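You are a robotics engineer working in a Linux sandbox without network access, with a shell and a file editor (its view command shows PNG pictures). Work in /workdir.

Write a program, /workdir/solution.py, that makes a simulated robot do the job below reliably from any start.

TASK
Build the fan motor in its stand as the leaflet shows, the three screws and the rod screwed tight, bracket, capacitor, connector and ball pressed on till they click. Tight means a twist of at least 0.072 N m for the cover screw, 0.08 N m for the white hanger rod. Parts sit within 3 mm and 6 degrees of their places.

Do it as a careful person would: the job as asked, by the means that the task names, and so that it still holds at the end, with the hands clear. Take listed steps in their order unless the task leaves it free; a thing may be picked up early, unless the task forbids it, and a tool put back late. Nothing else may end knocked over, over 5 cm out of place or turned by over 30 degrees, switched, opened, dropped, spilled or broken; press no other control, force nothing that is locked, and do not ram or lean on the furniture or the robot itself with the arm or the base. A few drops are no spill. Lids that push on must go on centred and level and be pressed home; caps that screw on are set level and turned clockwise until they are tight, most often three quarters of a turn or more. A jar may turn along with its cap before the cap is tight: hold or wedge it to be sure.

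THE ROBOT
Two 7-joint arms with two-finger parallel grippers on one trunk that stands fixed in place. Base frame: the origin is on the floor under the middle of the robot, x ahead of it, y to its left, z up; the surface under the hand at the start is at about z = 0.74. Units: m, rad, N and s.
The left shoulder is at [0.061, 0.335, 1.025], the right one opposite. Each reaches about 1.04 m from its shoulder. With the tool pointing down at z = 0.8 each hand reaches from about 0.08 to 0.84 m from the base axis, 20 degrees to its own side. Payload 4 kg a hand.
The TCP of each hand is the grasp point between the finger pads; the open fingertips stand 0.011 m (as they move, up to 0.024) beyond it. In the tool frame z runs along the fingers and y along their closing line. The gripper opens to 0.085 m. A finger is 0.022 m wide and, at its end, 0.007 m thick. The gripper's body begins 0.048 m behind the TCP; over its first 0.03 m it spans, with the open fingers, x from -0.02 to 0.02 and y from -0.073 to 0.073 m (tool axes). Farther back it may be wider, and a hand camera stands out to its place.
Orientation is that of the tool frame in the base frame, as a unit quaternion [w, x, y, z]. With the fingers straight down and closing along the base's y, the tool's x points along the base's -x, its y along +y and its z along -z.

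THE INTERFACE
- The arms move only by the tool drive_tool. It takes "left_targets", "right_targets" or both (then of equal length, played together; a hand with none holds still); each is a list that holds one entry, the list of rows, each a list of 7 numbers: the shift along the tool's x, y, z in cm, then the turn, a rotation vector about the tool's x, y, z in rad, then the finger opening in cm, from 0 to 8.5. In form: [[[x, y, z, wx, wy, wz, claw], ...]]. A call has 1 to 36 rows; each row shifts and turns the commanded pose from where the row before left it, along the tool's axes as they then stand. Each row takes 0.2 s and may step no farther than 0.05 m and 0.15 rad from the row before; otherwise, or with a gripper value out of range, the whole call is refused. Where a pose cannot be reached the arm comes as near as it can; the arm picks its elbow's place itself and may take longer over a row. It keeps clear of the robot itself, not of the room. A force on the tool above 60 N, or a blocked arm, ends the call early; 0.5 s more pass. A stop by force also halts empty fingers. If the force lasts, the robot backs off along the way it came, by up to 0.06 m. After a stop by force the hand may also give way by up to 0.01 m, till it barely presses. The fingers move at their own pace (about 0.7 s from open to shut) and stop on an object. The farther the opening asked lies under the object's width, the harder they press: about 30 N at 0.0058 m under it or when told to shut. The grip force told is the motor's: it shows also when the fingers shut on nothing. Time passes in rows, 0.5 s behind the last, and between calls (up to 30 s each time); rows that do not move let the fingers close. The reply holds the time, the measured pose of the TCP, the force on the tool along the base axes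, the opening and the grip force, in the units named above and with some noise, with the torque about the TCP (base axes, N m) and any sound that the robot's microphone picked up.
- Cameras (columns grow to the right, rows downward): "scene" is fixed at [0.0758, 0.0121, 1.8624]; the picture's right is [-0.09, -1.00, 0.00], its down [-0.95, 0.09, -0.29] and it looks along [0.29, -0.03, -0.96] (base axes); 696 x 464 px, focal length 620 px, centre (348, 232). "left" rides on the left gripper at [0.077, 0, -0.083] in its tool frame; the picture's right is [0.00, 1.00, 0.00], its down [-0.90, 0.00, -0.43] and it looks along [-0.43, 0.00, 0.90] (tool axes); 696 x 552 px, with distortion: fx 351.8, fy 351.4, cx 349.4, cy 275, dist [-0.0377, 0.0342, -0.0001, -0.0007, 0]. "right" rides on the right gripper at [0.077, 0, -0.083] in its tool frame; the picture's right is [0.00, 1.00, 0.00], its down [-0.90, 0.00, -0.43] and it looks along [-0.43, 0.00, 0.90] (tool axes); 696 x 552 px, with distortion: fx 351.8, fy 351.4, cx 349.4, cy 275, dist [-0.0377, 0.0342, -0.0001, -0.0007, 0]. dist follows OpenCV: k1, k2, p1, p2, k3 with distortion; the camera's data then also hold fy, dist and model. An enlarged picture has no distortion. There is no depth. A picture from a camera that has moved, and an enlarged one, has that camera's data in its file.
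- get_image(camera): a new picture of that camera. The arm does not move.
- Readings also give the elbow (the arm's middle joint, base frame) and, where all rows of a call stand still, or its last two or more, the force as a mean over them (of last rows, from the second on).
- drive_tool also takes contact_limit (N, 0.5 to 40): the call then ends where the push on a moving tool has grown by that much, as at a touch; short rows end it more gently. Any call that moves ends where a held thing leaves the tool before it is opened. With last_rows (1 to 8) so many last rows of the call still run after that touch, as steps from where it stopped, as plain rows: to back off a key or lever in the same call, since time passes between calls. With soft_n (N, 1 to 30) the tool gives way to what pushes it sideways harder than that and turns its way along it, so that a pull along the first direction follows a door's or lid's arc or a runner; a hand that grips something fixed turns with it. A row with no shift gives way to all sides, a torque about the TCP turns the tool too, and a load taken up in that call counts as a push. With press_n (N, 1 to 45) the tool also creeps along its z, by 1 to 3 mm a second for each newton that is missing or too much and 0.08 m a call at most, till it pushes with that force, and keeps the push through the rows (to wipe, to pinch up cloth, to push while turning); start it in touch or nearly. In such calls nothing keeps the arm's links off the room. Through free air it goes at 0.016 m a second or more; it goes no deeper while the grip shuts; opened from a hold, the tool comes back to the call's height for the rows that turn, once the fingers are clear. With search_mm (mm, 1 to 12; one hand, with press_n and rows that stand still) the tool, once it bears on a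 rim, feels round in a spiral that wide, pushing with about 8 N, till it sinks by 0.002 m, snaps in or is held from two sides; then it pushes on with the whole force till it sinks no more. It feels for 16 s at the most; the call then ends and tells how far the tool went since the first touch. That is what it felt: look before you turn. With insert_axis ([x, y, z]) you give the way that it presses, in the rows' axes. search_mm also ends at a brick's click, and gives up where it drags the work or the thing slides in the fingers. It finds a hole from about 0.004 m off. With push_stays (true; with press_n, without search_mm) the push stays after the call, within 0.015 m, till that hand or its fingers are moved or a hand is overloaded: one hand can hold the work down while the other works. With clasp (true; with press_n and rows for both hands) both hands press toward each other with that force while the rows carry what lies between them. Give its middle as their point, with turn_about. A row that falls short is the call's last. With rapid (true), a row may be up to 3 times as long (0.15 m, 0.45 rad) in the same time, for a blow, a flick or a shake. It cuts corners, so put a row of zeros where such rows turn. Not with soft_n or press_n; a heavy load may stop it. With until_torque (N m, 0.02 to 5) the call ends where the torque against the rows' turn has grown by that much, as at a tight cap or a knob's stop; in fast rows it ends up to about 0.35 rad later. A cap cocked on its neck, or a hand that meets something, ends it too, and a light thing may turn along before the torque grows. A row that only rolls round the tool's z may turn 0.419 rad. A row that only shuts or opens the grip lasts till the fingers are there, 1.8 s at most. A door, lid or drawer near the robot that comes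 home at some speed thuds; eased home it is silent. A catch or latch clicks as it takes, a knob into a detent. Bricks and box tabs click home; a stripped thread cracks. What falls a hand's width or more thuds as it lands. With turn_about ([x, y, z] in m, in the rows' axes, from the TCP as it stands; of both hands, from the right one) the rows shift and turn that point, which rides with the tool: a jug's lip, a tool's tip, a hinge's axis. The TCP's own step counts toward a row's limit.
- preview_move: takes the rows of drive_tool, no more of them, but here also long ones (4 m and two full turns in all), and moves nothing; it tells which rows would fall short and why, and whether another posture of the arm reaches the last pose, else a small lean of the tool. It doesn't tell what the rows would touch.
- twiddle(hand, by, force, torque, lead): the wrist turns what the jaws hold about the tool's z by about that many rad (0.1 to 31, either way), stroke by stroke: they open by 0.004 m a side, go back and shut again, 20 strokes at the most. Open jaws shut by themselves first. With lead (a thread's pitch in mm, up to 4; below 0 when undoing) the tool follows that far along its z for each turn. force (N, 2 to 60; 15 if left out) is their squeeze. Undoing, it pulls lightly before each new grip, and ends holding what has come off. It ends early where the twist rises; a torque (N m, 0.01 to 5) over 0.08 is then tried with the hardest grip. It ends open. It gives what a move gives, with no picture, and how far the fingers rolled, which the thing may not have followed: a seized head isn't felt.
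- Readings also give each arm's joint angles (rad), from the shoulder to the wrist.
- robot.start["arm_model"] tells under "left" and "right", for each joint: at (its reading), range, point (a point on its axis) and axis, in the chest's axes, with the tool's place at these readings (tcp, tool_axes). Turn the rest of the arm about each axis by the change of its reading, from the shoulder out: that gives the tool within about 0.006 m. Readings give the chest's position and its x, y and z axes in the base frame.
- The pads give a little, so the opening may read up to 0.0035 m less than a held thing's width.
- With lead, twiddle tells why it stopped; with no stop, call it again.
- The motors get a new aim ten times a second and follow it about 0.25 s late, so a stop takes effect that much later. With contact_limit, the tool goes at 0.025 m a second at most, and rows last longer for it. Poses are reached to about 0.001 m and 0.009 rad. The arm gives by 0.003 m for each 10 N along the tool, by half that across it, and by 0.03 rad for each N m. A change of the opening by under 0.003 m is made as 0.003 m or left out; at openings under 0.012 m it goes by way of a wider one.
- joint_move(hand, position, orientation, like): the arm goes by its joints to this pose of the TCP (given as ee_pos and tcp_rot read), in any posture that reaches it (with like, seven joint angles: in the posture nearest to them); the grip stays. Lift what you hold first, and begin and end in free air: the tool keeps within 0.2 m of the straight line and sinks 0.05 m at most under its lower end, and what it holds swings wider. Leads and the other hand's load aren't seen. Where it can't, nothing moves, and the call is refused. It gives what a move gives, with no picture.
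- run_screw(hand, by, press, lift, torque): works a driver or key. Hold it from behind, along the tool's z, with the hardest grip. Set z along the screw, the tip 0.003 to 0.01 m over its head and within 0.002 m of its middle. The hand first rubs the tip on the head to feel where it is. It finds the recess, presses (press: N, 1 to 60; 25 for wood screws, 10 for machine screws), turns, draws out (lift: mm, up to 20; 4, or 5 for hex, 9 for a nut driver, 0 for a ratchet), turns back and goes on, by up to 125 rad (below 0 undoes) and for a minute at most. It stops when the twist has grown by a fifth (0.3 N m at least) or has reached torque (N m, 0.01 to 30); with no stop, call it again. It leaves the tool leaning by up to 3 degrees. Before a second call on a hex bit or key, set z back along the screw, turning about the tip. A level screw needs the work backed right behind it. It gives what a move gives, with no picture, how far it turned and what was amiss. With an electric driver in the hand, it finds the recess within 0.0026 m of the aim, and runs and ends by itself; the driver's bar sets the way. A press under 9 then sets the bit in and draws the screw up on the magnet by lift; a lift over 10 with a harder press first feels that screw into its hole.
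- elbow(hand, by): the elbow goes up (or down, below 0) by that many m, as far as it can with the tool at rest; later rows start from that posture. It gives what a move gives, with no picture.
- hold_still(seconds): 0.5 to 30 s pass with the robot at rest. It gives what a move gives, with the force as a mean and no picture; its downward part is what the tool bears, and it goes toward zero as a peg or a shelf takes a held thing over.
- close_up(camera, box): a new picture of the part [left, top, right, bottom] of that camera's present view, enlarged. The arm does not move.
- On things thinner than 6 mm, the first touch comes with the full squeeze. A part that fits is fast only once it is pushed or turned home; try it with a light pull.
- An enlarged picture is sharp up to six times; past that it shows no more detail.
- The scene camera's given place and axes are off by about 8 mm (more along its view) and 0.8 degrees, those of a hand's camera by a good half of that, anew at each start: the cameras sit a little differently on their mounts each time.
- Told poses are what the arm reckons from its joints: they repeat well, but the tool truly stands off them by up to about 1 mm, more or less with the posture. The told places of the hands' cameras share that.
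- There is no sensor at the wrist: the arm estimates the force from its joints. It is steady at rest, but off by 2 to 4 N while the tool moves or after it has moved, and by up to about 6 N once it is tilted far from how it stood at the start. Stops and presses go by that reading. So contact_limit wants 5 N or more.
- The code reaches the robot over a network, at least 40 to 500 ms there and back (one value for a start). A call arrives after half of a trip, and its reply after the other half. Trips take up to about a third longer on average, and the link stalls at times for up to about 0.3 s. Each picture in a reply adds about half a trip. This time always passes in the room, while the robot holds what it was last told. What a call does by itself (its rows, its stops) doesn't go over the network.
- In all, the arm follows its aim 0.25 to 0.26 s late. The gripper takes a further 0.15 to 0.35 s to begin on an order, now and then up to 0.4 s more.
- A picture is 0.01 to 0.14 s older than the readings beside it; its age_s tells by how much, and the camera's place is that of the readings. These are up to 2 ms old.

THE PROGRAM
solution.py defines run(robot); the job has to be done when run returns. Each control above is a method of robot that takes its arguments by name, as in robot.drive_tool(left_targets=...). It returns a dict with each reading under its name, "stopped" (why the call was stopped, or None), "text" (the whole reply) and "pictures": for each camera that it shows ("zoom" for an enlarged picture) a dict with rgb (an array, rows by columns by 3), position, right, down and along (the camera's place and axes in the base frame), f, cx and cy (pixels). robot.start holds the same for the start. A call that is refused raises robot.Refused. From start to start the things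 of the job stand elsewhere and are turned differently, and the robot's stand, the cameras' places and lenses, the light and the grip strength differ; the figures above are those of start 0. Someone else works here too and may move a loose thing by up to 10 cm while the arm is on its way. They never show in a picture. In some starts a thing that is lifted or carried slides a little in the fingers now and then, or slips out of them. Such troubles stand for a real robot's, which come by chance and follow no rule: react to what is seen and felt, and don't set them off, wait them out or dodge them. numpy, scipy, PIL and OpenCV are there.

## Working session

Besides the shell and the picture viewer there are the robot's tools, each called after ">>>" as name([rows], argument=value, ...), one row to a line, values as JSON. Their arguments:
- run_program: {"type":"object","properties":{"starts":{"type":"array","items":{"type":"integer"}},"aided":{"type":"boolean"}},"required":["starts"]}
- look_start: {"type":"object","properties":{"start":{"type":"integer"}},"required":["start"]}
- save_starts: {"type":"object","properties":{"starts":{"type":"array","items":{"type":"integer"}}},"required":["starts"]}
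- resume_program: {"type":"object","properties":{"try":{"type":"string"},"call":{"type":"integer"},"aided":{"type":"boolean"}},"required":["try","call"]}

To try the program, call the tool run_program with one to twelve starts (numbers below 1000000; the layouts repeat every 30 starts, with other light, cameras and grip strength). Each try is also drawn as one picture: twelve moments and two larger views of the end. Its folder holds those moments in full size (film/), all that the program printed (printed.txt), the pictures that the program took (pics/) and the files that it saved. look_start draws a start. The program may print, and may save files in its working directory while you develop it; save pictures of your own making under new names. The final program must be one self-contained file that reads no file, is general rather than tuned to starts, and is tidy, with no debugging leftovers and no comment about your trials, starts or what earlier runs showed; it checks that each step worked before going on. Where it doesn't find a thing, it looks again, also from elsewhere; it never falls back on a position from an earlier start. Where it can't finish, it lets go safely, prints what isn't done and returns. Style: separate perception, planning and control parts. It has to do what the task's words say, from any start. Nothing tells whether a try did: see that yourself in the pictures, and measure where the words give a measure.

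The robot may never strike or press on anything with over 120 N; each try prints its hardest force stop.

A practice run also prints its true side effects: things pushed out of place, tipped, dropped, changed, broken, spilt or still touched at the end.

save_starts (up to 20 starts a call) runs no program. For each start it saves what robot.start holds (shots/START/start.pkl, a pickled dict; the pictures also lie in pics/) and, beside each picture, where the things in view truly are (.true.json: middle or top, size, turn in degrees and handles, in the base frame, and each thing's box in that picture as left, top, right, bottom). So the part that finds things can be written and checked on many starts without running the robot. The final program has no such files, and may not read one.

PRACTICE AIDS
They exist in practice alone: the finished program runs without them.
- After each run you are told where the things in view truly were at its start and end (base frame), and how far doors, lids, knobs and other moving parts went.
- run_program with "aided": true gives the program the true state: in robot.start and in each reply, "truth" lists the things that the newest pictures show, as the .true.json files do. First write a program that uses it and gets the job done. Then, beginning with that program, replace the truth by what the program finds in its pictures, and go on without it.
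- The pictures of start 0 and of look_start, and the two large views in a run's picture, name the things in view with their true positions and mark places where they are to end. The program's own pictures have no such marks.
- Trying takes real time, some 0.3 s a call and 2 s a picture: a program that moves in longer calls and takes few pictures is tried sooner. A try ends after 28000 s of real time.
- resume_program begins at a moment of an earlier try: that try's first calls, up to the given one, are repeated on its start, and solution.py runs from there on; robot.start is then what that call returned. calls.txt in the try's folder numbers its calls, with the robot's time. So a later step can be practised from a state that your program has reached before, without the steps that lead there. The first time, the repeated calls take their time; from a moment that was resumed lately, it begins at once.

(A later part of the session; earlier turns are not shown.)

View /workdir/pics/scenes0.png

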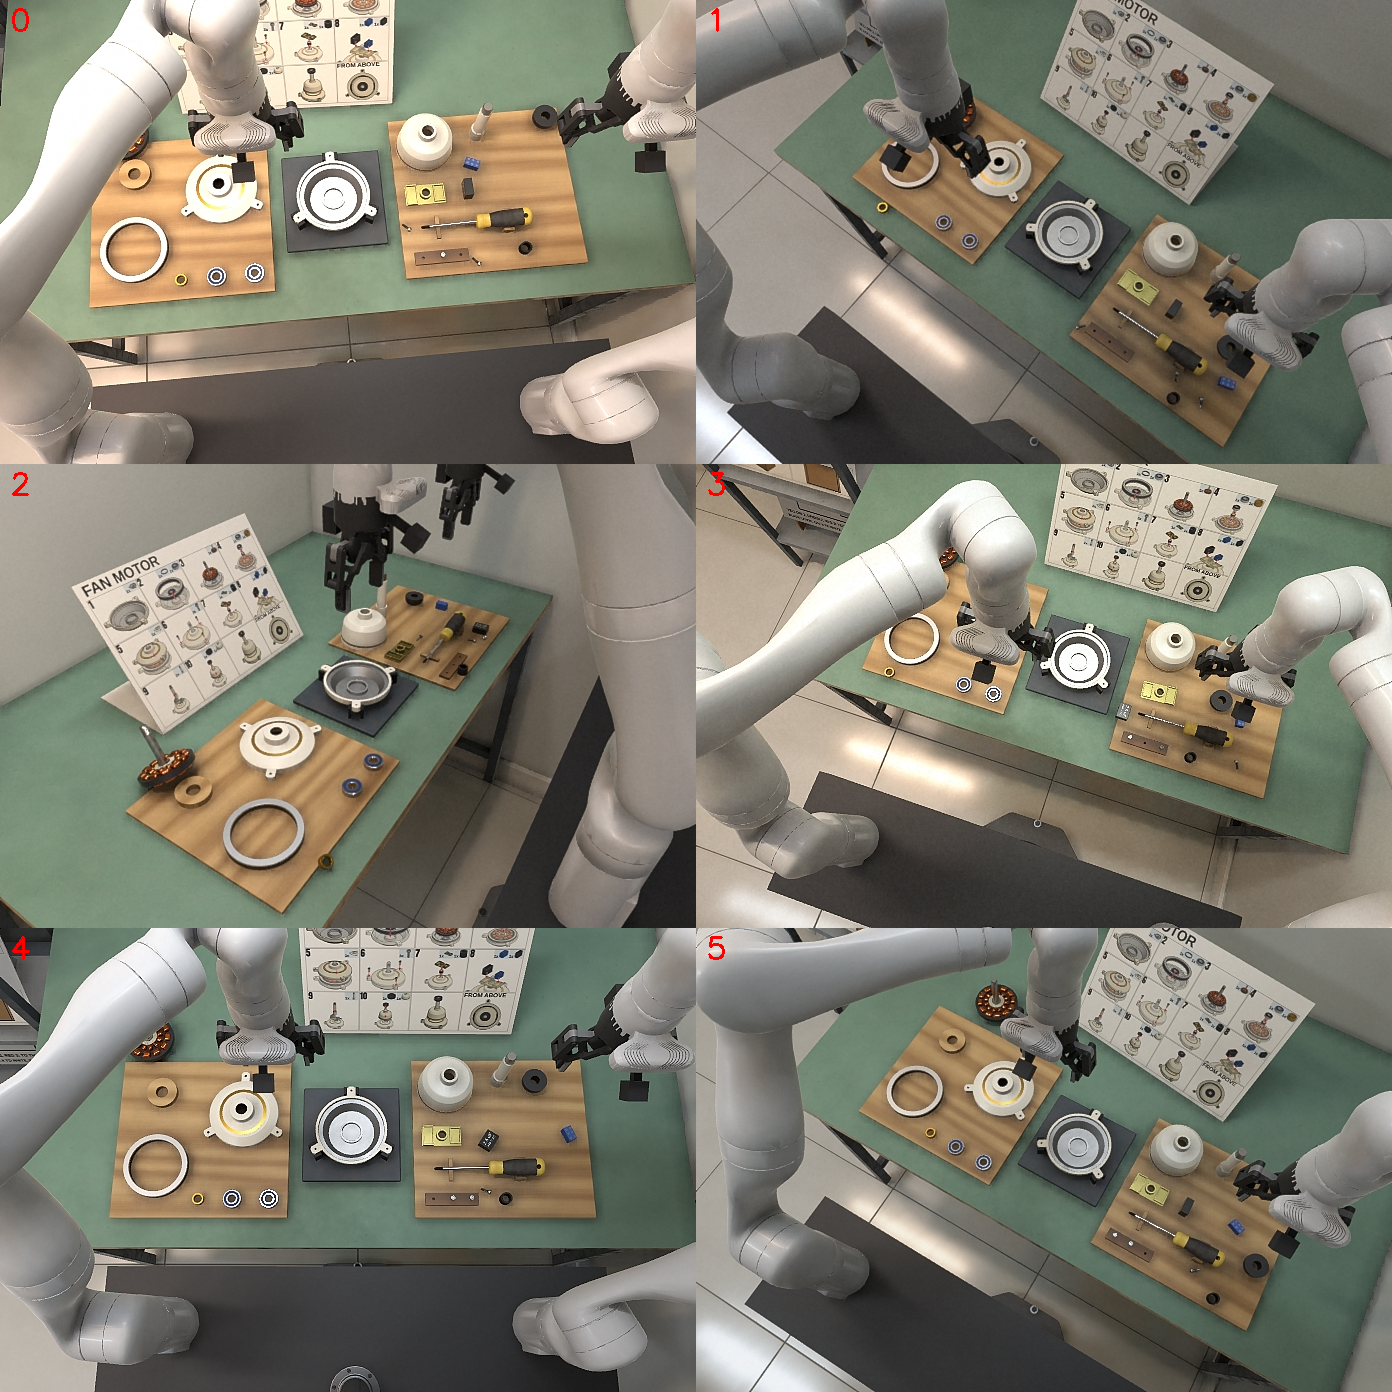

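```bash
cd /workdir; cat > tab2.py <<'E'
import json,numpy as np,collections
rows=collections.defaultdict(list)
for s in range(30):
    t=json.load(open(f'shots/{s}/pics/000_scene.true.json'))['things']
    b=min([o for o in t if o['name']=='white bell cover'],key=lambda o:o['centre'][1])
    c=[o for o in t if o['name']=='upper motor cover'][0]
    org=np.array(c['centre'][:2])-[0.067,0.218]
    rows['org'].append(f'{s}:({org[0]:.3f},{org[1]:.3f}) n={len(t)}')
    for o in t:
        p=np.array(o['centre'][:2])-org
        rows[o['name']].append(f"{s}:({p[0]*1e3:.0f},{p[1]*1e3:.0f},{o['centre'][2]*1e3:.0f},y{o['yaw']:.0f},t{o['tilt']})")
for k,v in rows.items():
    print(k); print('  ',' '.join(v))
E
python3 tab2.py
```

```text
org
   0:(0.450,0.000) n=16 1:(0.550,0.150) n=16 2:(0.550,0.100) n=16 3:(0.550,0.000) n=16 4:(0.400,0.000) n=16 5:(0.500,0.050) n=16 6:(0.450,-0.050) n=16 7:(0.450,0.150) n=16 8:(0.400,0.050) n=16 9:(0.400,0.100) n=16 10:(0.550,0.100) n=16 11:(0.550,0.000) n=16 12:(0.500,0.000) n=16 13:(0.550,0.050) n=16 14:(0.500,0.050) n=16 15:(0.550,0.150) n=16 16:(0.450,0.100) n=16 17:(0.600,0.100) n=16 18:(0.500,0.150) n=16 19:(0.550,0.100) n=16 20:(0.500,0.000) n=16 21:(0.550,0.000) n=16 22:(0.550,0.000) n=16 23:(0.450,-0.050) n=16 24:(0.550,0.150) n=16 25:(0.450,0.100) n=16 26:(0.400,0.150) n=16 27:(0.550,0.000) n=16 28:(0.400,0.100) n=16 29:(0.500,0.000) n=16
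ball bearing
   0:(-112,163,753,y-90,t0) 0:(-112,233,753,y-90,t0) 1:(-112,163,753,y-90,t0) 1:(-112,233,753,y-90,t0) 2:(-112,163,753,y-90,t0) 2:(-112,233,753,y-90,t0) 3:(-112,163,753,y-90,t0) 3:(-112,233,753,y-90,t0) 4:(-112,163,753,y-90,t0) 4:(-112,233,753,y-90,t0) 5:(-112,163,753,y-90,t0) 5:(-112,233,753,y-90,t0) 6:(-112,163,753,y-90,t0) 6:(-112,233,753,y-90,t0) 7:(-112,163,753,y-90,t0) 7:(-154,382,751,y124,t21) 8:(-112,163,753,y-90,t0) 8:(-154,419,751,y159,t22) 9:(-112,163,753,y-90,t0) 9:(-112,233,753,y-90,t0) 10:(-112,163,753,y-90,t0) 10:(-112,233,753,y-90,t0) 11:(-112,163,753,y-90,t0) 11:(-154,391,751,y-81,t22) 12:(-112,163,753,y-90,t0) 12:(-112,233,753,y-90,t0) 13:(-112,163,753,y-90,t0) 13:(-162,386,750,y-10,t15) 14:(-112,163,753,y-90,t0) 14:(-2,480,750,y-103,t17) 15:(-112,163,753,y-90,t0) 15:(-112,233,753,y-90,t0) 16:(-156,376,751,y-157,t20) 16:(-112,233,753,y-90,t0) 17:(-112,163,753,y-90,t0) 17:(-112,233,753,y-90,t0) 18:(-112,163,753,y-90,t0) 18:(-112,233,753,y-90,t0) 19:(-112,163,753,y-90,t0) 19:(-112,233,753,y-90,t0) 20:(-112,163,753,y-90,t0) 20:(-112,233,753,y-90,t0) 21:(-112,163,753,y-90,t0) 21:(-112,233,753,y-90,t0) 22:(-112,163,753,y-90,t0) 22:(-141,397,753,y180,t0) 23:(-112,163,753,y-90,t0) 23:(-112,233,753,y-90,t0) 24:(-112,163,753,y-90,t0) 24:(-112,233,753,y-90,t0) 25:(-112,163,753,y-90,t0) 25:(-112,233,753,y-90,t0) 26:(-112,163,753,y-90,t0) 26:(-112,233,753,y-90,t0) 27:(-112,163,753,y-90,t0) 27:(-112,233,753,y-90,t0) 28:(-112,163,753,y-90,t0) 28:(-112,233,753,y-90,t0) 29:(-112,163,753,y-90,t0) 29:(-112,233,753,y-90,t0)
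rotor ring
   0:(-47,383,755,y-90,t0) 1:(-47,383,755,y-90,t0) 2:(-47,383,755,y-90,t0) 3:(-47,383,755,y-90,t0) 4:(-47,383,755,y-90,t0) 5:(-47,383,755,y-90,t0) 6:(-47,383,755,y-90,t0) 7:(-47,383,755,y-90,t0) 8:(-47,383,755,y-90,t0) 9:(-47,383,755,y-90,t0) 10:(-47,383,755,y-90,t0) 11:(-47,383,755,y-90,t0) 12:(-47,383,755,y-90,t0) 13:(-47,383,755,y-90,t0) 14:(-47,383,755,y-90,t0) 15:(-47,383,755,y-90,t0) 16:(-47,383,755,y-90,t0) 17:(-47,383,755,y-90,t0) 18:(-47,383,755,y-90,t0) 19:(-47,383,755,y-90,t0) 20:(-47,383,755,y-90,t0) 21:(-47,383,755,y-90,t0) 22:(-47,383,755,y-90,t0) 23:(-47,383,755,y-90,t0) 24:(-47,383,755,y-90,t0) 25:(-47,383,755,y-90,t0) 26:(-47,383,755,y-90,t0) 27:(-47,383,755,y-90,t0) 28:(-47,383,755,y-90,t0) 29:(-47,383,755,y-90,t0)
wound stator
   0:(184,405,792,y64,t0) 1:(103,383,802,y-90,t0) 2:(183,375,796,y114,t29) 3:(182,406,792,y-111,t0) 4:(217,417,792,y-180,t0) 5:(238,347,792,y-175,t0) 6:(103,383,802,y-90,t0) 7:(187,402,796,y162,t29) 8:(182,413,792,y-88,t0) 9:(103,383,802,y-90,t0) 10:(159,416,800,y-68,t2) 11:(103,383,802,y-90,t0) 12:(172,410,800,y-156,t0) 13:(103,383,802,y-90,t0) 14:(184,408,792,y-57,t0) 15:(171,402,800,y150,t0) 16:(187,417,792,y49,t0) 17:(103,383,802,y-90,t0) 18:(181,393,797,y143,t29) 19:(188,381,796,y95,t29) 20:(103,383,802,y-90,t0) 21:(181,395,792,y-153,t0) 22:(103,383,802,y-90,t0) 23:(184,382,792,y-10,t0) 24:(222,395,792,y-138,t0) 25:(103,383,802,y-90,t0) 26:(186,384,792,y11,t0) 27:(103,383,802,y-90,t0) 28:(103,383,802,y-90,t0) 29:(103,383,802,y-90,t0)
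brass spacer
   0:(-112,298,753,y-90,t0) 1:(-161,363,745,y-25,t0) 2:(-153,371,750,y-136,t33) 3:(-137,401,753,y99,t0) 4:(-112,298,753,y-90,t0) 5:(-112,298,753,y-90,t0) 7:(-112,298,753,y-90,t0) 8:(-112,298,753,y-90,t0) 9:(-112,298,753,y-90,t0) 10:(-112,298,753,y-90,t0) 11:(-112,298,753,y-90,t0) 12:(-72,482,745,y2,t0) 13:(-112,298,753,y-90,t0) 14:(-136,358,753,y119,t0) 15:(-144,381,753,y-153,t0) 16:(-112,298,753,y-90,t0) 17:(86,482,745,y133,t0) 18:(2,481,745,y75,t0) 19:(-154,367,750,y126,t31) 20:(-112,298,753,y-90,t0) 21:(-112,298,753,y-90,t0) 22:(30,482,745,y-93,t0) 23:(-12,474,750,y64,t33) 24:(-112,298,753,y-90,t0) 25:(-157,366,749,y98,t24) 26:(-112,298,753,y-90,t0) 27:(-112,298,753,y-90,t0) 28:(3,474,750,y155,t35) 29:(108,482,745,y1,t0)
upper motor cover
   0:(67,218,766,y-90,t0) 1:(67,218,766,y-90,t0) 2:(67,218,766,y-90,t0) 3:(67,218,766,y-90,t0) 4:(67,218,766,y-90,t0) 5:(67,218,766,y-90,t0) 6:(67,218,766,y-90,t0) 7:(67,218,766,y-90,t0) 8:(67,218,766,y-90,t0) 9:(67,218,766,y-90,t0) 10:(67,218,766,y-90,t0) 11:(67,218,766,y-90,t0) 12:(67,218,766,y-90,t0) 13:(67,218,766,y-90,t0) 14:(67,218,766,y-90,t0) 15:(67,218,766,y-90,t0) 16:(67,218,766,y-90,t0) 17:(67,218,766,y-90,t0) 18:(67,218,766,y-90,t0) 19:(67,218,766,y-90,t0) 20:(67,218,766,y-90,t0) 21:(67,218,766,y-90,t0) 22:(67,218,766,y-90,t0) 23:(67,218,766,y-90,t0) 24:(67,218,766,y-90,t0) 25:(67,218,766,y-90,t0) 26:(67,218,766,y-90,t0) 27:(67,218,766,y-90,t0) 28:(67,218,766,y-90,t0) 29:(67,218,766,y-90,t0)
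black collar
   0:(-111,-338,757,y119,t0) 1:(-129,-335,757,y21,t0) 2:(-137,-173,757,y139,t0) 3:(-112,-283,757,y-90,t0) 4:(-112,-283,757,y-90,t0) 5:(-125,-370,757,y172,t0) 6:(-117,-365,757,y94,t0) 7:(-105,-316,757,y-69,t0) 8:(-103,-348,757,y-35,t0) 9:(-127,-258,757,y-35,t0) 10:(10,-146,757,y-159,t0) 11:(-111,-256,757,y0,t0) 12:(-112,-309,757,y-22,t0) 13:(-108,-306,757,y166,t0) 14:(-131,-119,757,y93,t0) 15:(-112,-283,757,y-90,t0) 16:(-114,-263,757,y-156,t0) 17:(-114,-330,757,y-147,t0) 18:(-121,-360,757,y148,t0) 19:(-74,-387,757,y-3,t0) 20:(-135,-303,757,y-25,t0) 21:(-136,-372,757,y29,t0) 22:(-127,-333,757,y56,t0) 23:(-104,-317,757,y-30,t0) 24:(-99,-335,757,y-89,t0) 25:(-112,-283,757,y-90,t0) 26:(-128,-271,757,y-141,t0) 27:(-101,-348,757,y9,t0) 28:(-107,-313,757,y55,t0) 29:(-112,-283,757,y-90,t0)
white bell cover
   0:(113,-178,783,y-90,t0) 1:(113,-178,783,y-90,t0) 2:(113,-178,783,y-90,t0) 3:(113,-178,783,y-90,t0) 4:(113,-178,783,y-90,t0) 5:(113,-178,783,y-90,t0) 6:(113,-178,783,y-90,t0) 7:(113,-178,783,y-90,t0) 8:(113,-178,783,y-90,t0) 9:(113,-178,783,y-90,t0) 10:(113,-178,783,y-90,t0) 11:(113,-178,783,y-90,t0) 12:(113,-178,783,y-90,t0) 13:(113,-178,783,y-90,t0) 14:(167,-381,783,y71,t0) 15:(113,-178,783,y-90,t0) 16:(113,-178,783,y-90,t0) 17:(113,-178,783,y-90,t0) 18:(113,-178,783,y-90,t0) 19:(113,-178,783,y-90,t0) 20:(113,-178,783,y-90,t0) 21:(113,-178,783,y-90,t0) 22:(113,-178,783,y-90,t0) 23:(113,-178,783,y-90,t0) 24:(113,-178,783,y-90,t0) 25:(113,-178,783,y-90,t0) 26:(113,-178,783,y-90,t0) 27:(113,-178,783,y-90,t0) 28:(113,-178,783,y-90,t0) 29:(113,-178,783,y-90,t0)
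cover screw
   0:(-49,-124,752,y44,t81) 0:(-112,-183,758,y-90,t0) 0:(-126,-245,752,y39,t81) 1:(-92,-321,752,y-155,t81) 1:(-120,-122,751,y-38,t81) 1:(-104,-382,752,y-151,t81) 2:(1,-242,752,y83,t81) 2:(-128,-326,752,y-91,t81) 2:(-107,-299,752,y-3,t81) 3:(-112,-148,758,y-90,t0) 3:(-95,-382,752,y-157,t81) 3:(-112,-218,758,y-90,t0) 4:(-95,-248,752,y66,t81) 4:(-112,-183,758,y-90,t0) 4:(-112,-218,758,y-90,t0) 5:(-112,-148,758,y-90,t0) 5:(-112,-183,758,y-90,t0) 5:(-91,-318,752,y-52,t81) 6:(-112,-148,758,y-90,t0) 6:(-79,-386,752,y-144,t81) 6:(-108,-309,752,y-147,t81) 7:(-112,-148,758,y-90,t0) 7:(25,-244,752,y-177,t81) 8:(-128,-308,752,y138,t81) 8:(-138,-248,752,y125,t81) 9:(-95,-351,752,y-106,t81) 9:(-112,-183,758,y-90,t0) 9:(-116,-375,752,y-167,t81) 10:(-112,-148,758,y-90,t0) 10:(-112,-278,752,y69,t81) 10:(-124,-118,752,y-2,t81) 11:(-112,-148,758,y-90,t0) 11:(-69,-129,751,y65,t81) 11:(-1,-231,751,y55,t81) 12:(-112,-148,758,y-90,t0) 12:(-136,-362,752,y-137,t81) 12:(-95,-254,752,y-57,t81) 13:(-112,-148,758,y-90,t0) 13:(-133,-263,752,y0,t81) 13:(-123,-341,752,y153,t81) 14:(44,-184,751,y-15,t81) 14:(-19,-259,751,y-167,t81) 14:(-11,-162,751,y164,t81) 15:(-112,-148,758,y-90,t0) 15:(-102,-254,752,y-106,t81) 15:(11,-123,752,y61,t81) 16:(-100,-118,752,y166,t81) 17:(-131,-251,752,y-169,t81) 17:(-76,-129,751,y79,t81) 17:(-115,-116,751,y48,t77) 18:(-105,-292,752,y-30,t81) 18:(-123,-315,752,y-13,t81) 18:(-81,-384,752,y-48,t81) 19:(-94,-344,751,y-133,t81) 19:(-119,-341,751,y-121,t81) 19:(-71,-122,751,y151,t81) 20:(-112,-148,758,y-90,t0) 20:(-96,-344,752,y-153,t81) 20:(-91,-302,752,y65,t81) 21:(-117,-333,752,y90,t81) 21:(-112,-183,758,y-90,t0) 21:(-96,-387,752,y-157,t81) 22:(-126,-286,752,y-68,t81) 22:(-102,-286,752,y-79,t81) 22:(29,-259,752,y48,t81) 23:(-62,-130,751,y157,t81) 23:(-95,-117,751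,y120,t78) 24:(-112,-148,758,y-90,t0) 24:(-115,-276,752,y-153,t81) 24:(-112,-218,758,y-90,t0) 25:(-106,-382,752,y-99,t81) 25:(-95,-251,752,y-176,t81) 25:(-112,-218,758,y-90,t0) 26:(-133,-348,752,y34,t81) 26:(-92,-324,752,y70,t81) 26:(-112,-218,758,y-90,t0) 27:(-137,-277,752,y175,t81) 27:(-109,-256,752,y36,t81) 27:(-63,-130,751,y-149,t81) 28:(-69,-127,752,y163,t81) 28:(-89,-262,752,y5,t81) 28:(-112,-218,758,y-90,t0) 29:(-96,-329,752,y179,t81) 29:(-73,-131,751,y-18,t81) 29:(-112,-218,758,y-90,t0)
clip bracket
   0:(13,-168,755,y-90,t0) 1:(13,-168,755,y-90,t0) 2:(13,-168,755,y-90,t0) 3:(7,-184,755,y93,t0) 4:(13,-168,755,y-90,t0) 5:(13,-168,755,y-90,t0) 6:(13,-168,755,y-90,t0) 7:(13,-168,755,y-90,t0) 8:(13,-168,755,y-90,t0) 9:(13,-168,755,y-90,t0) 10:(-137,-341,755,y13,t0) 11:(13,-168,755,y-90,t0) 12:(13,-168,755,y-90,t0) 13:(13,-168,755,y-90,t0) 14:(-106,-332,755,y86,t0) 15:(-127,-348,755,y-137,t0) 16:(13,-168,755,y-90,t0) 17:(13,-168,755,y-90,t0) 18:(13,-168,755,y-90,t0) 19:(13,-168,755,y-90,t0) 20:(13,-168,755,y-90,t0) 21:(13,-168,755,y-90,t0) 22:(13,-168,755,y-90,t0) 23:(13,-168,755,y-90,t0) 24:(13,-168,755,y-90,t0) 25:(13,-168,755,y-90,t0) 26:(13,-168,755,y-90,t0) 27:(13,-168,755,y-90,t0) 28:(13,-168,755,y-90,t0) 29:(13,-168,755,y-90,t0)
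black box capacitor
   0:(13,-248,761,y-90,t0) 1:(13,-248,761,y-90,t0) 2:(-107,-352,756,y84,t90) 3:(-60,-120,756,y88,t90) 4:(2,-257,756,y-118,t90) 5:(13,-248,761,y-90,t0) 6:(-122,-257,756,y4,t90) 7:(-101,-374,756,y-6,t90) 8:(13,-248,761,y-90,t0) 9:(-4,-241,756,y61,t90) 10:(12,-235,756,y99,t90) 11:(-120,-103,753,y90,t67) 12:(25,-244,756,y31,t90) 13:(13,-248,761,y-90,t0) 14:(46,-145,756,y142,t90) 15:(19,-203,756,y-132,t90) 16:(-7,-238,756,y-103,t90) 17:(13,-248,761,y-90,t0) 18:(13,-248,761,y-90,t0) 19:(13,-248,761,y-90,t0) 20:(-102,-248,756,y80,t90) 21:(13,-248,761,y-90,t0) 22:(-107,-252,756,y71,t90) 23:(13,-248,761,y-90,t0) 24:(13,-248,761,y-90,t0) 25:(13,-248,761,y-90,t0) 26:(-78,-386,756,y112,t90) 27:(13,-248,761,y-90,t0) 28:(13,-248,761,y-90,t0) 29:(13,-248,761,y-90,t0)
blue connector
   0:(64,-264,757,y-25,t0) 1:(-47,-401,757,y15,t0) 2:(17,-400,757,y-88,t0) 3:(0,-367,757,y93,t0) 4:(14,-412,757,y113,t0) 5:(28,-354,757,y157,t0) 6:(49,-348,757,y32,t0) 7:(82,-406,757,y29,t0) 8:(64,-279,757,y89,t0) 9:(-45,-399,757,y75,t0) 10:(21,-354,757,y-141,t0) 11:(72,-269,757,y112,t0) 12:(138,-372,757,y-116,t0) 13:(45,-366,757,y-65,t0) 14:(75,-273,757,y104,t0) 15:(54,-287,757,y-122,t0) 16:(133,-385,757,y18,t0) 17:(139,-397,757,y-7,t0) 18:(17,-382,757,y114,t0) 19:(67,-263,757,y50,t0) 20:(152,-356,757,y-5,t0) 21:(29,-359,757,y-54,t0) 22:(95,-388,757,y30,t0) 23:(146,-334,757,y-21,t0) 24:(13,-401,757,y-54,t0) 25:(11,-397,757,y148,t0) 26:(9,-287,757,y-61,t0) 27:(16,-359,757,y80,t0) 28:(17,-412,757,y56,t0) 29:(-36,-393,757,y90,t0)
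white hanger rod
   0:(128,-283,807,y-90,t0) 1:(128,-283,807,y-90,t0) 2:(128,-283,807,y-90,t0) 3:(128,-283,807,y-90,t0) 4:(128,-283,807,y-90,t0) 5:(128,-283,807,y-90,t0) 6:(128,-283,807,y-90,t0) 7:(128,-283,807,y-90,t0) 8:(128,-283,807,y-90,t0) 9:(128,-283,807,y-90,t0) 10:(128,-283,807,y-90,t0) 11:(128,-283,807,y-90,t0) 12:(128,-283,807,y-90,t0) 13:(128,-283,807,y-90,t0) 14:(128,-283,807,y-90,t0) 15:(128,-283,807,y-90,t0) 16:(128,-283,807,y-90,t0) 17:(128,-283,807,y-90,t0) 18:(128,-283,807,y-90,t0) 19:(128,-283,807,y-90,t0) 20:(128,-283,807,y-90,t0) 21:(128,-283,807,y-90,t0) 22:(128,-283,807,y-90,t0) 23:(128,-283,807,y-90,t0) 24:(128,-283,807,y-90,t0) 25:(128,-283,807,y-90,t0) 26:(128,-283,807,y-90,t0) 27:(128,-283,807,y-90,t0) 28:(128,-283,807,y-90,t0) 29:(128,-283,807,y-90,t0)
black hanger ball
   0:(146,-419,759,y-119,t0) 1:(12,-372,759,y50,t0) 2:(89,-387,759,y11,t0) 3:(28,-315,759,y-176,t0) 4:(121,-352,759,y60,t0) 5:(-27,-416,759,y26,t0) 6:(112,-369,759,y-110,t0) 7:(24,-408,759,y-93,t0) 8:(-42,-398,759,y-108,t0) 9:(137,-346,759,y52,t0) 10:(98,-378,759,y-72,t0) 11:(150,-383,759,y-150,t0) 12:(76,-399,759,y-70,t0) 13:(122,-413,759,y139,t0) 14:(30,-380,759,y25,t0) 15:(-7,-407,759,y-44,t0) 16:(58,-340,759,y-8,t0) 17:(100,-338,759,y103,t0) 18:(80,-414,759,y-177,t0) 19:(38,-343,759,y100,t0) 20:(27,-363,759,y105,t0) 21:(-37,-402,759,y-172,t0) 22:(30,-402,759,y83,t0) 23:(64,-389,759,y-17,t0) 24:(107,-336,759,y89,t0) 25:(77,-411,759,y-177,t0) 26:(110,-390,759,y100,t0) 27:(134,-365,759,y-54,t0) 28:(60,-330,759,y141,t0) 29:(123,-411,759,y-89,t0)
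lower motor cover
   6:(27,7,766,y-90,t0) 7:(27,7,766,y-90,t0) 8:(27,7,766,y-90,t0) 23:(27,7,766,y-90,t0)
motor parts board
   16:(13,298,750,y-90,t0)
yellow screwdriver
   16:(-54,-252,768,y90,t2)
```

```bash
cd /workdir; cat > solution.py <<'E'
import numpy as np, cv2, os, pickle
from scipy.spatial.transform import Rotation as Rot

def quat_R(q): return Rot.from_quat([q[1],q[2],q[3],q[0]]).as_matrix()
DOWN=np.diag([-1.,1.,-1.])
def Rz(a): return Rot.from_rotvec([0,0,a]).as_matrix()
def Ry(a): return Rot.from_rotvec([0,a,0]).as_matrix()

class Arm:
    def __init__(s,robot,hand):
        s.r=robot; s.h=hand; s.last=robot.start
        s.p=np.array(robot.start[hand+'_ee_pos']); s.R=quat_R(robot.start[hand+'_tcp_rot']); s.g=8.5
    def move(s,p,R=None,g=None,**kw):
        R=s.R if R is None else R; g=s.g if g is None else g
        p=np.array(p,float)
        rv=Rot.from_matrix(s.R.T@R).as_rotvec()
        n=int(max(1,np.ceil(np.linalg.norm(p-s.p)/0.04),np.ceil(np.linalg.norm(rv)/0.14)))
        rows=[];Rc=s.R
        for i in range(n):
            rows.append([*(Rc.T@(p-s.p)/n*100),*(rv/n),g]); Rc=Rc@Rot.from_rotvec(rv/n).as_matrix()
        rows=[[float(v) for v in r] for r in rows]
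        r=s.r.drive_tool(**{s.h+'_targets':[rows]},**kw)
        s.p=p;s.R=R;s.g=g;s.last=r
        print(r['text'],list(r['pictures']), p)
        return r

def run(robot):
    print(os.getcwd(), os.listdir('.'), [a for a in dir(robot) if not a.startswith('_')])
    L=Arm(robot,'left'); R=Arm(robot,'right')
    L.move([0.50,0.0,1.12],Ry(-0.5)@DOWN)
    r=robot.get_image(camera='left'); print(r['text'])
    for box in ([180,60,520,400],[200,100,360,240],[340,100,500,240],[200,220,360,360],[340,220,500,360]):
        r=robot.close_up(camera='left',box=box); print(r['text'],{k:(v.shape if k=='rgb' else v) for k,v in r['pictures']['zoom'].items()})
E
```

```text
(no output)
```

>>> run_program(starts=[0], aided=true)

```text
start 0: the program ran to its end; ended at 6 s after 7 calls; force stops 0; side effects: none; picture: runs/004_start0/film.png
truly, at the start (base frame, m): ball bearing middle [0.338, 0.163, 0.753], turned -90.0 degrees; rotor ring middle [0.403, 0.383, 0.755], turned -90.0 degrees; wound stator middle [0.634, 0.405, 0.792], turned 64.0 degrees; brass spacer middle [0.338, 0.298, 0.753], turned -90.0 degrees; ball bearing middle [0.338, 0.233, 0.753], turned -90.0 degrees; upper motor cover middle [0.517, 0.218, 0.766], turned -90.0 degrees; black collar middle [0.339, -0.338, 0.757], turned 119.0 degrees; white bell cover middle [0.563, -0.178, 0.783], turned -90.0 degrees; cover screw middle [0.401, -0.124, 0.752], turned 44.0 degrees; cover screw middle [0.338, -0.183, 0.758], turned -90.0 degrees; cover screw middle [0.324, -0.245, 0.752], turned 39.0 degrees; clip bracket middle [0.463, -0.168, 0.755], turned -90.0 degrees; black box capacitor middle [0.463, -0.248, 0.761], turned -90.0 degrees; blue connector middle [0.514, -0.264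, 0.757], turned -25.0 degrees; white hanger rod middle [0.578, -0.283, 0.807], turned -90.0 degrees; black hanger ball middle [0.596, -0.419, 0.759], turned -119.0 degrees
truly, at the end (base frame, m): ball bearing middle [0.338, 0.163, 0.753], turned -90.0 degrees; rotor ring middle [0.403, 0.383, 0.755], turned -90.0 degrees; wound stator middle [0.634, 0.405, 0.792], turned 64.0 degrees; brass spacer middle [0.338, 0.298, 0.753], turned -90.0 degrees; ball bearing middle [0.338, 0.233, 0.753], turned -90.0 degrees; upper motor cover middle [0.517, 0.218, 0.766], turned -90.0 degrees; black collar middle [0.339, -0.338, 0.757], turned 119.0 degrees; white bell cover middle [0.563, -0.178, 0.783], turned -90.0 degrees; cover screw middle [0.401, -0.124, 0.752], turned 44.0 degrees; cover screw middle [0.338, -0.183, 0.758], turned -90.0 degrees; cover screw middle [0.324, -0.245, 0.752], turned 39.0 degrees; clip bracket middle [0.463, -0.168, 0.755], turned -90.0 degrees; black box capacitor middle [0.463, -0.248, 0.761], turned -90.0 degrees; blue connector middle [0.514, -0.264, 0.757], turned -25.0 degrees; white hanger rod middle [0.578, -0.283, 0.807], turned -90.0 degrees; black hanger ball middle [0.596, -0.419, 0.759], turned -119.0 degrees
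tart0 ['.link', 'solution.py', 'printed.txt', 'pics'] ['Refused', 'start']
clock: 1.8
left_ee_pos: [0.4998, -0.0001, 1.1198]
left_tcp_rot: [0.247, 0.0, 0.969, 0.001]
left_force: [-1.7, -0.2, 0.7]
left_moment: [-0.02, -0.08, 0.0]
left_opening: 0.0851
left_gripper_force: 0.0
left_joint angles: [0.599, 0.337, -0.363, 1.358, 0.553, 1.201, 2.084]
left_elbow: [0.176, 0.258, 1.4229]
right_ee_pos: [0.4051, -0.3632, 1.096]
right_tcp_rot: [0.0, 0.002, 1.0, -0.001]
right_force: [-0.4, -0.6, 0.4]
right_moment: [0.14, -0.22, -0.09]
right_opening: 0.0851
right_gripper_force: 0.0
right_joint angles: [1.934, -0.616, 1.304, 1.639, 0.595, 1.667, 2.519]
right_elbow: [0.1541, -0.5491, 1.3719]
left joints allow a turn about the tool's z of: [1.047, -6.283]
chest position: [-0.0, -0.0001, 1.0248]
chest axes: [[1.0, 0.0, 0.0001], [0.0, 1.0, 0.0], [-0.0001, 0.0, 1.0]] [] [0.5  0.   1.12]
taken
1.60 times; it has an f, cx and cy of its own {'position': array([ 3.9270e-01, -8.0000e-04,  1.1554e+00]), 'right': array([0.0013, 1.    , 0.0021]), 'down': array([ 0.5851, -0.0025,  0.811 ]), 'along': array([ 8.110e-01,  1.000e-04, -5.851e-01]), 'f': 561.6, 'cx': 346.5, 'cy': 347.3, 'age_s': 0.023, 'rgb': (549, 696, 3)}
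3.87 times; it has an f, cx and cy of its own {'position': array([ 3.9270e-01, -8.0000e-04,  1.1553e+00]), 'right': array([0.0013, 1.    , 0.0022]), 'down': array([ 0.5852, -0.0025,  0.8109]), 'along': array([ 8.109e-01,  2.000e-04, -5.852e-01]), 'f': 1363.0, 'cx': 619.1, 'cy': 685.0, 'age_s': 0.042, 'rgb': (549, 696, 3)}
3.87 times; it has an f, cx and cy of its own {'position': array([ 3.9270e-01, -8.0000e-04,  1.1552e+00]), 'right': array([0.0013, 1.    , 0.0023]), 'down': array([ 0.5853, -0.0026,  0.8109]), 'along': array([ 8.109e-01,  3.000e-04, -5.853e-01]), 'f': 1360.6, 'cx': 71.6, 'cy': 684.7, 'age_s': 0.025, 'rgb': (549, 696, 3)}
3.89 times; it has an f, cx and cy of its own {'position': array([ 3.9270e-01, -8.0000e-04,  1.1553e+00]), 'right': array([0.0013, 1.    , 0.0022]), 'down': array([ 0.5852, -0.0025,  0.8109]), 'along': array([ 8.109e-01,  2.000e-04, -5.852e-01]), 'f': 1370.2, 'cx': 619.9, 'cy': 215.5, 'age_s': 0.052, 'rgb': (549, 696, 3)}
3.89 times; it has an f, cx and cy of its own {'position': array([ 3.9270e-01, -8.0000e-04,  1.1553e+00]), 'right': array([0.0012, 1.    , 0.0022]), 'down': array([ 0.5852, -0.0025,  0.8109]), 'along': array([ 8.109e-01,  3.000e-04, -5.852e-01]), 'f': 1367.8, 'cx': 70.9, 'cy': 215.4, 'age_s': 0.038, 'rgb': (549, 696, 3)}
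```

```bash
cd /workdir; ls -la runs/004_start0 runs/004_start0/*; cat runs/004_start0/calls.txt; cd runs/004_start0/pics; python3 -c "
import cv2,glob,numpy as np
fs=sorted(glob.glob('*zoom*.png')); print(fs)
ims=[cv2.imread(f)[::-1,::-1] for f in fs]
cv2.imwrite('/workdir/pics/a.png',ims[0])
cv2.imwrite('/workdir/pics/b.png',np.vstack([np.hstack([ims[4],ims[3]]),np.hstack([ims[2],ims[1]])]))
"
```

```text
-rw-r--r-- 1 agent agent    122 Jan  1  1970 runs/004_start0/calls.txt
-rw-r--r-- 1 agent agent 957000 Jan  1  1970 runs/004_start0/film.png
-rw-r--r-- 1 agent agent   2519 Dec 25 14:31 runs/004_start0/printed.txt
-rw-r--r-- 1 agent agent   1611 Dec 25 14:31 runs/004_start0/solution.py

runs/004_start0:
total 964
drwxr-xr-x 4 agent agent   4096 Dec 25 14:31 .
drwxr-xr-x 4 agent agent   4096 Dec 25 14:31 ..
-rw-r--r-- 1 agent agent    122 Jan  1  1970 calls.txt
drwxr-xr-x 2 agent agent   4096 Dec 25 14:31 film
-rw-r--r-- 1 agent agent 957000 Jan  1  1970 film.png
drwxr-xr-x 2 agent agent   4096 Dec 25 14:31 pics
-rw-r--r-- 1 agent agent   2519 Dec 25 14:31 printed.txt
-rw-r--r-- 1 agent agent   1611 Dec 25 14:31 solution.py

runs/004_start0/film:
total 3008
drwxr-xr-x 2 agent agent   4096 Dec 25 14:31 .
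drwxr-xr-x 4 agent agent   4096 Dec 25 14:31 ..
-rw-r--r-- 1 agent agent 274826 Jan  1  1970 00_0s.png
-rw-r--r-- 1 agent agent 274826 Jan  1  1970 01_0s.png
-rw-r--r-- 1 agent agent 274826 Jan  1  1970 02_0s.png
-rw-r--r-- 1 agent agent 235671 Jan  1  1970 03_5s.png
-rw-r--r-- 1 agent agent 235671 Jan  1  1970 04_5s.png
-rw-r--r-- 1 agent agent 235671 Jan  1  1970 05_5s.png
-rw-r--r-- 1 agent agent 235671 Jan  1  1970 06_5s.png
-rw-r--r-- 1 agent agent 235671 Jan  1  1970 07_5s.png
-rw-r--r-- 1 agent agent 235671 Jan  1  1970 08_5s.png
-rw-r--r-- 1 agent agent 269509 Jan  1  1970 09_6s.png
-rw-r--r-- 1 agent agent 269509 Jan  1  1970 10_6s.png
-rw-r--r-- 1 agent agent 269509 Jan  1  1970 11_6s.png

runs/004_start0/pics:
total 4304
drwxr-xr-x 2 agent agent   4096 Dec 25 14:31 .
drwxr-xr-x 4 agent agent   4096 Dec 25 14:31 ..
-rw-r--r-- 1 agent agent    274 Jan  1  1970 000_left.json
-rw-r--r-- 1 agent agent 505425 Jan  1  1970 000_left.png
-rw-r--r-- 1 agent agent    275 Jan  1  1970 000_right.json
-rw-r--r-- 1 agent agent 582596 Jan  1  1970 000_right.png
-rw-r--r-- 1 agent agent    198 Jan  1  1970 000_scene.json
-rw-r--r-- 1 agent agent 466317 Jan  1  1970 000_scene.png
-rw-r--r-- 1 agent agent    274 Jan  1  1970 002_left.json
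-rw-r--r-- 1 agent agent 462359 Jan  1  1970 002_left.png
-rw-r--r-- 1 agent agent    194 Jan  1  1970 003_zoom.json
-rw-r--r-- 1 agent agent 484069 Jan  1  1970 003_zoom.png
-rw-r--r-- 1 agent agent    197 Jan  1  1970 004_zoom.json
-rw-r--r-- 1 agent agent 436138 Jan  1  1970 004_zoom.png
-rw-r--r-- 1 agent agent    196 Jan  1  1970 005_zoom.json
-rw-r--r-- 1 agent agent 445138 Jan  1  1970 005_zoom.png
-rw-r--r-- 1 agent agent    197 Jan  1  1970 006_zoom.json
-rw-r--r-- 1 agent agent 462232 Jan  1  1970 006_zoom.png
-rw-r--r-- 1 agent agent    196 Jan  1  1970 007_zoom.json
-rw-r--r-- 1 agent agent 499932 Jan  1  1970 007_zoom.png
1 1.8 s drive_tool
2 2.2 s get_image
3 2.8 s close_up
4 3.5 s close_up
5 4.1 s close_up
6 4.8 s close_up
7 5.5 s close_up
['003_zoom.png', '004_zoom.png', '005_zoom.png', '006_zoom.png', '007_zoom.png']
```

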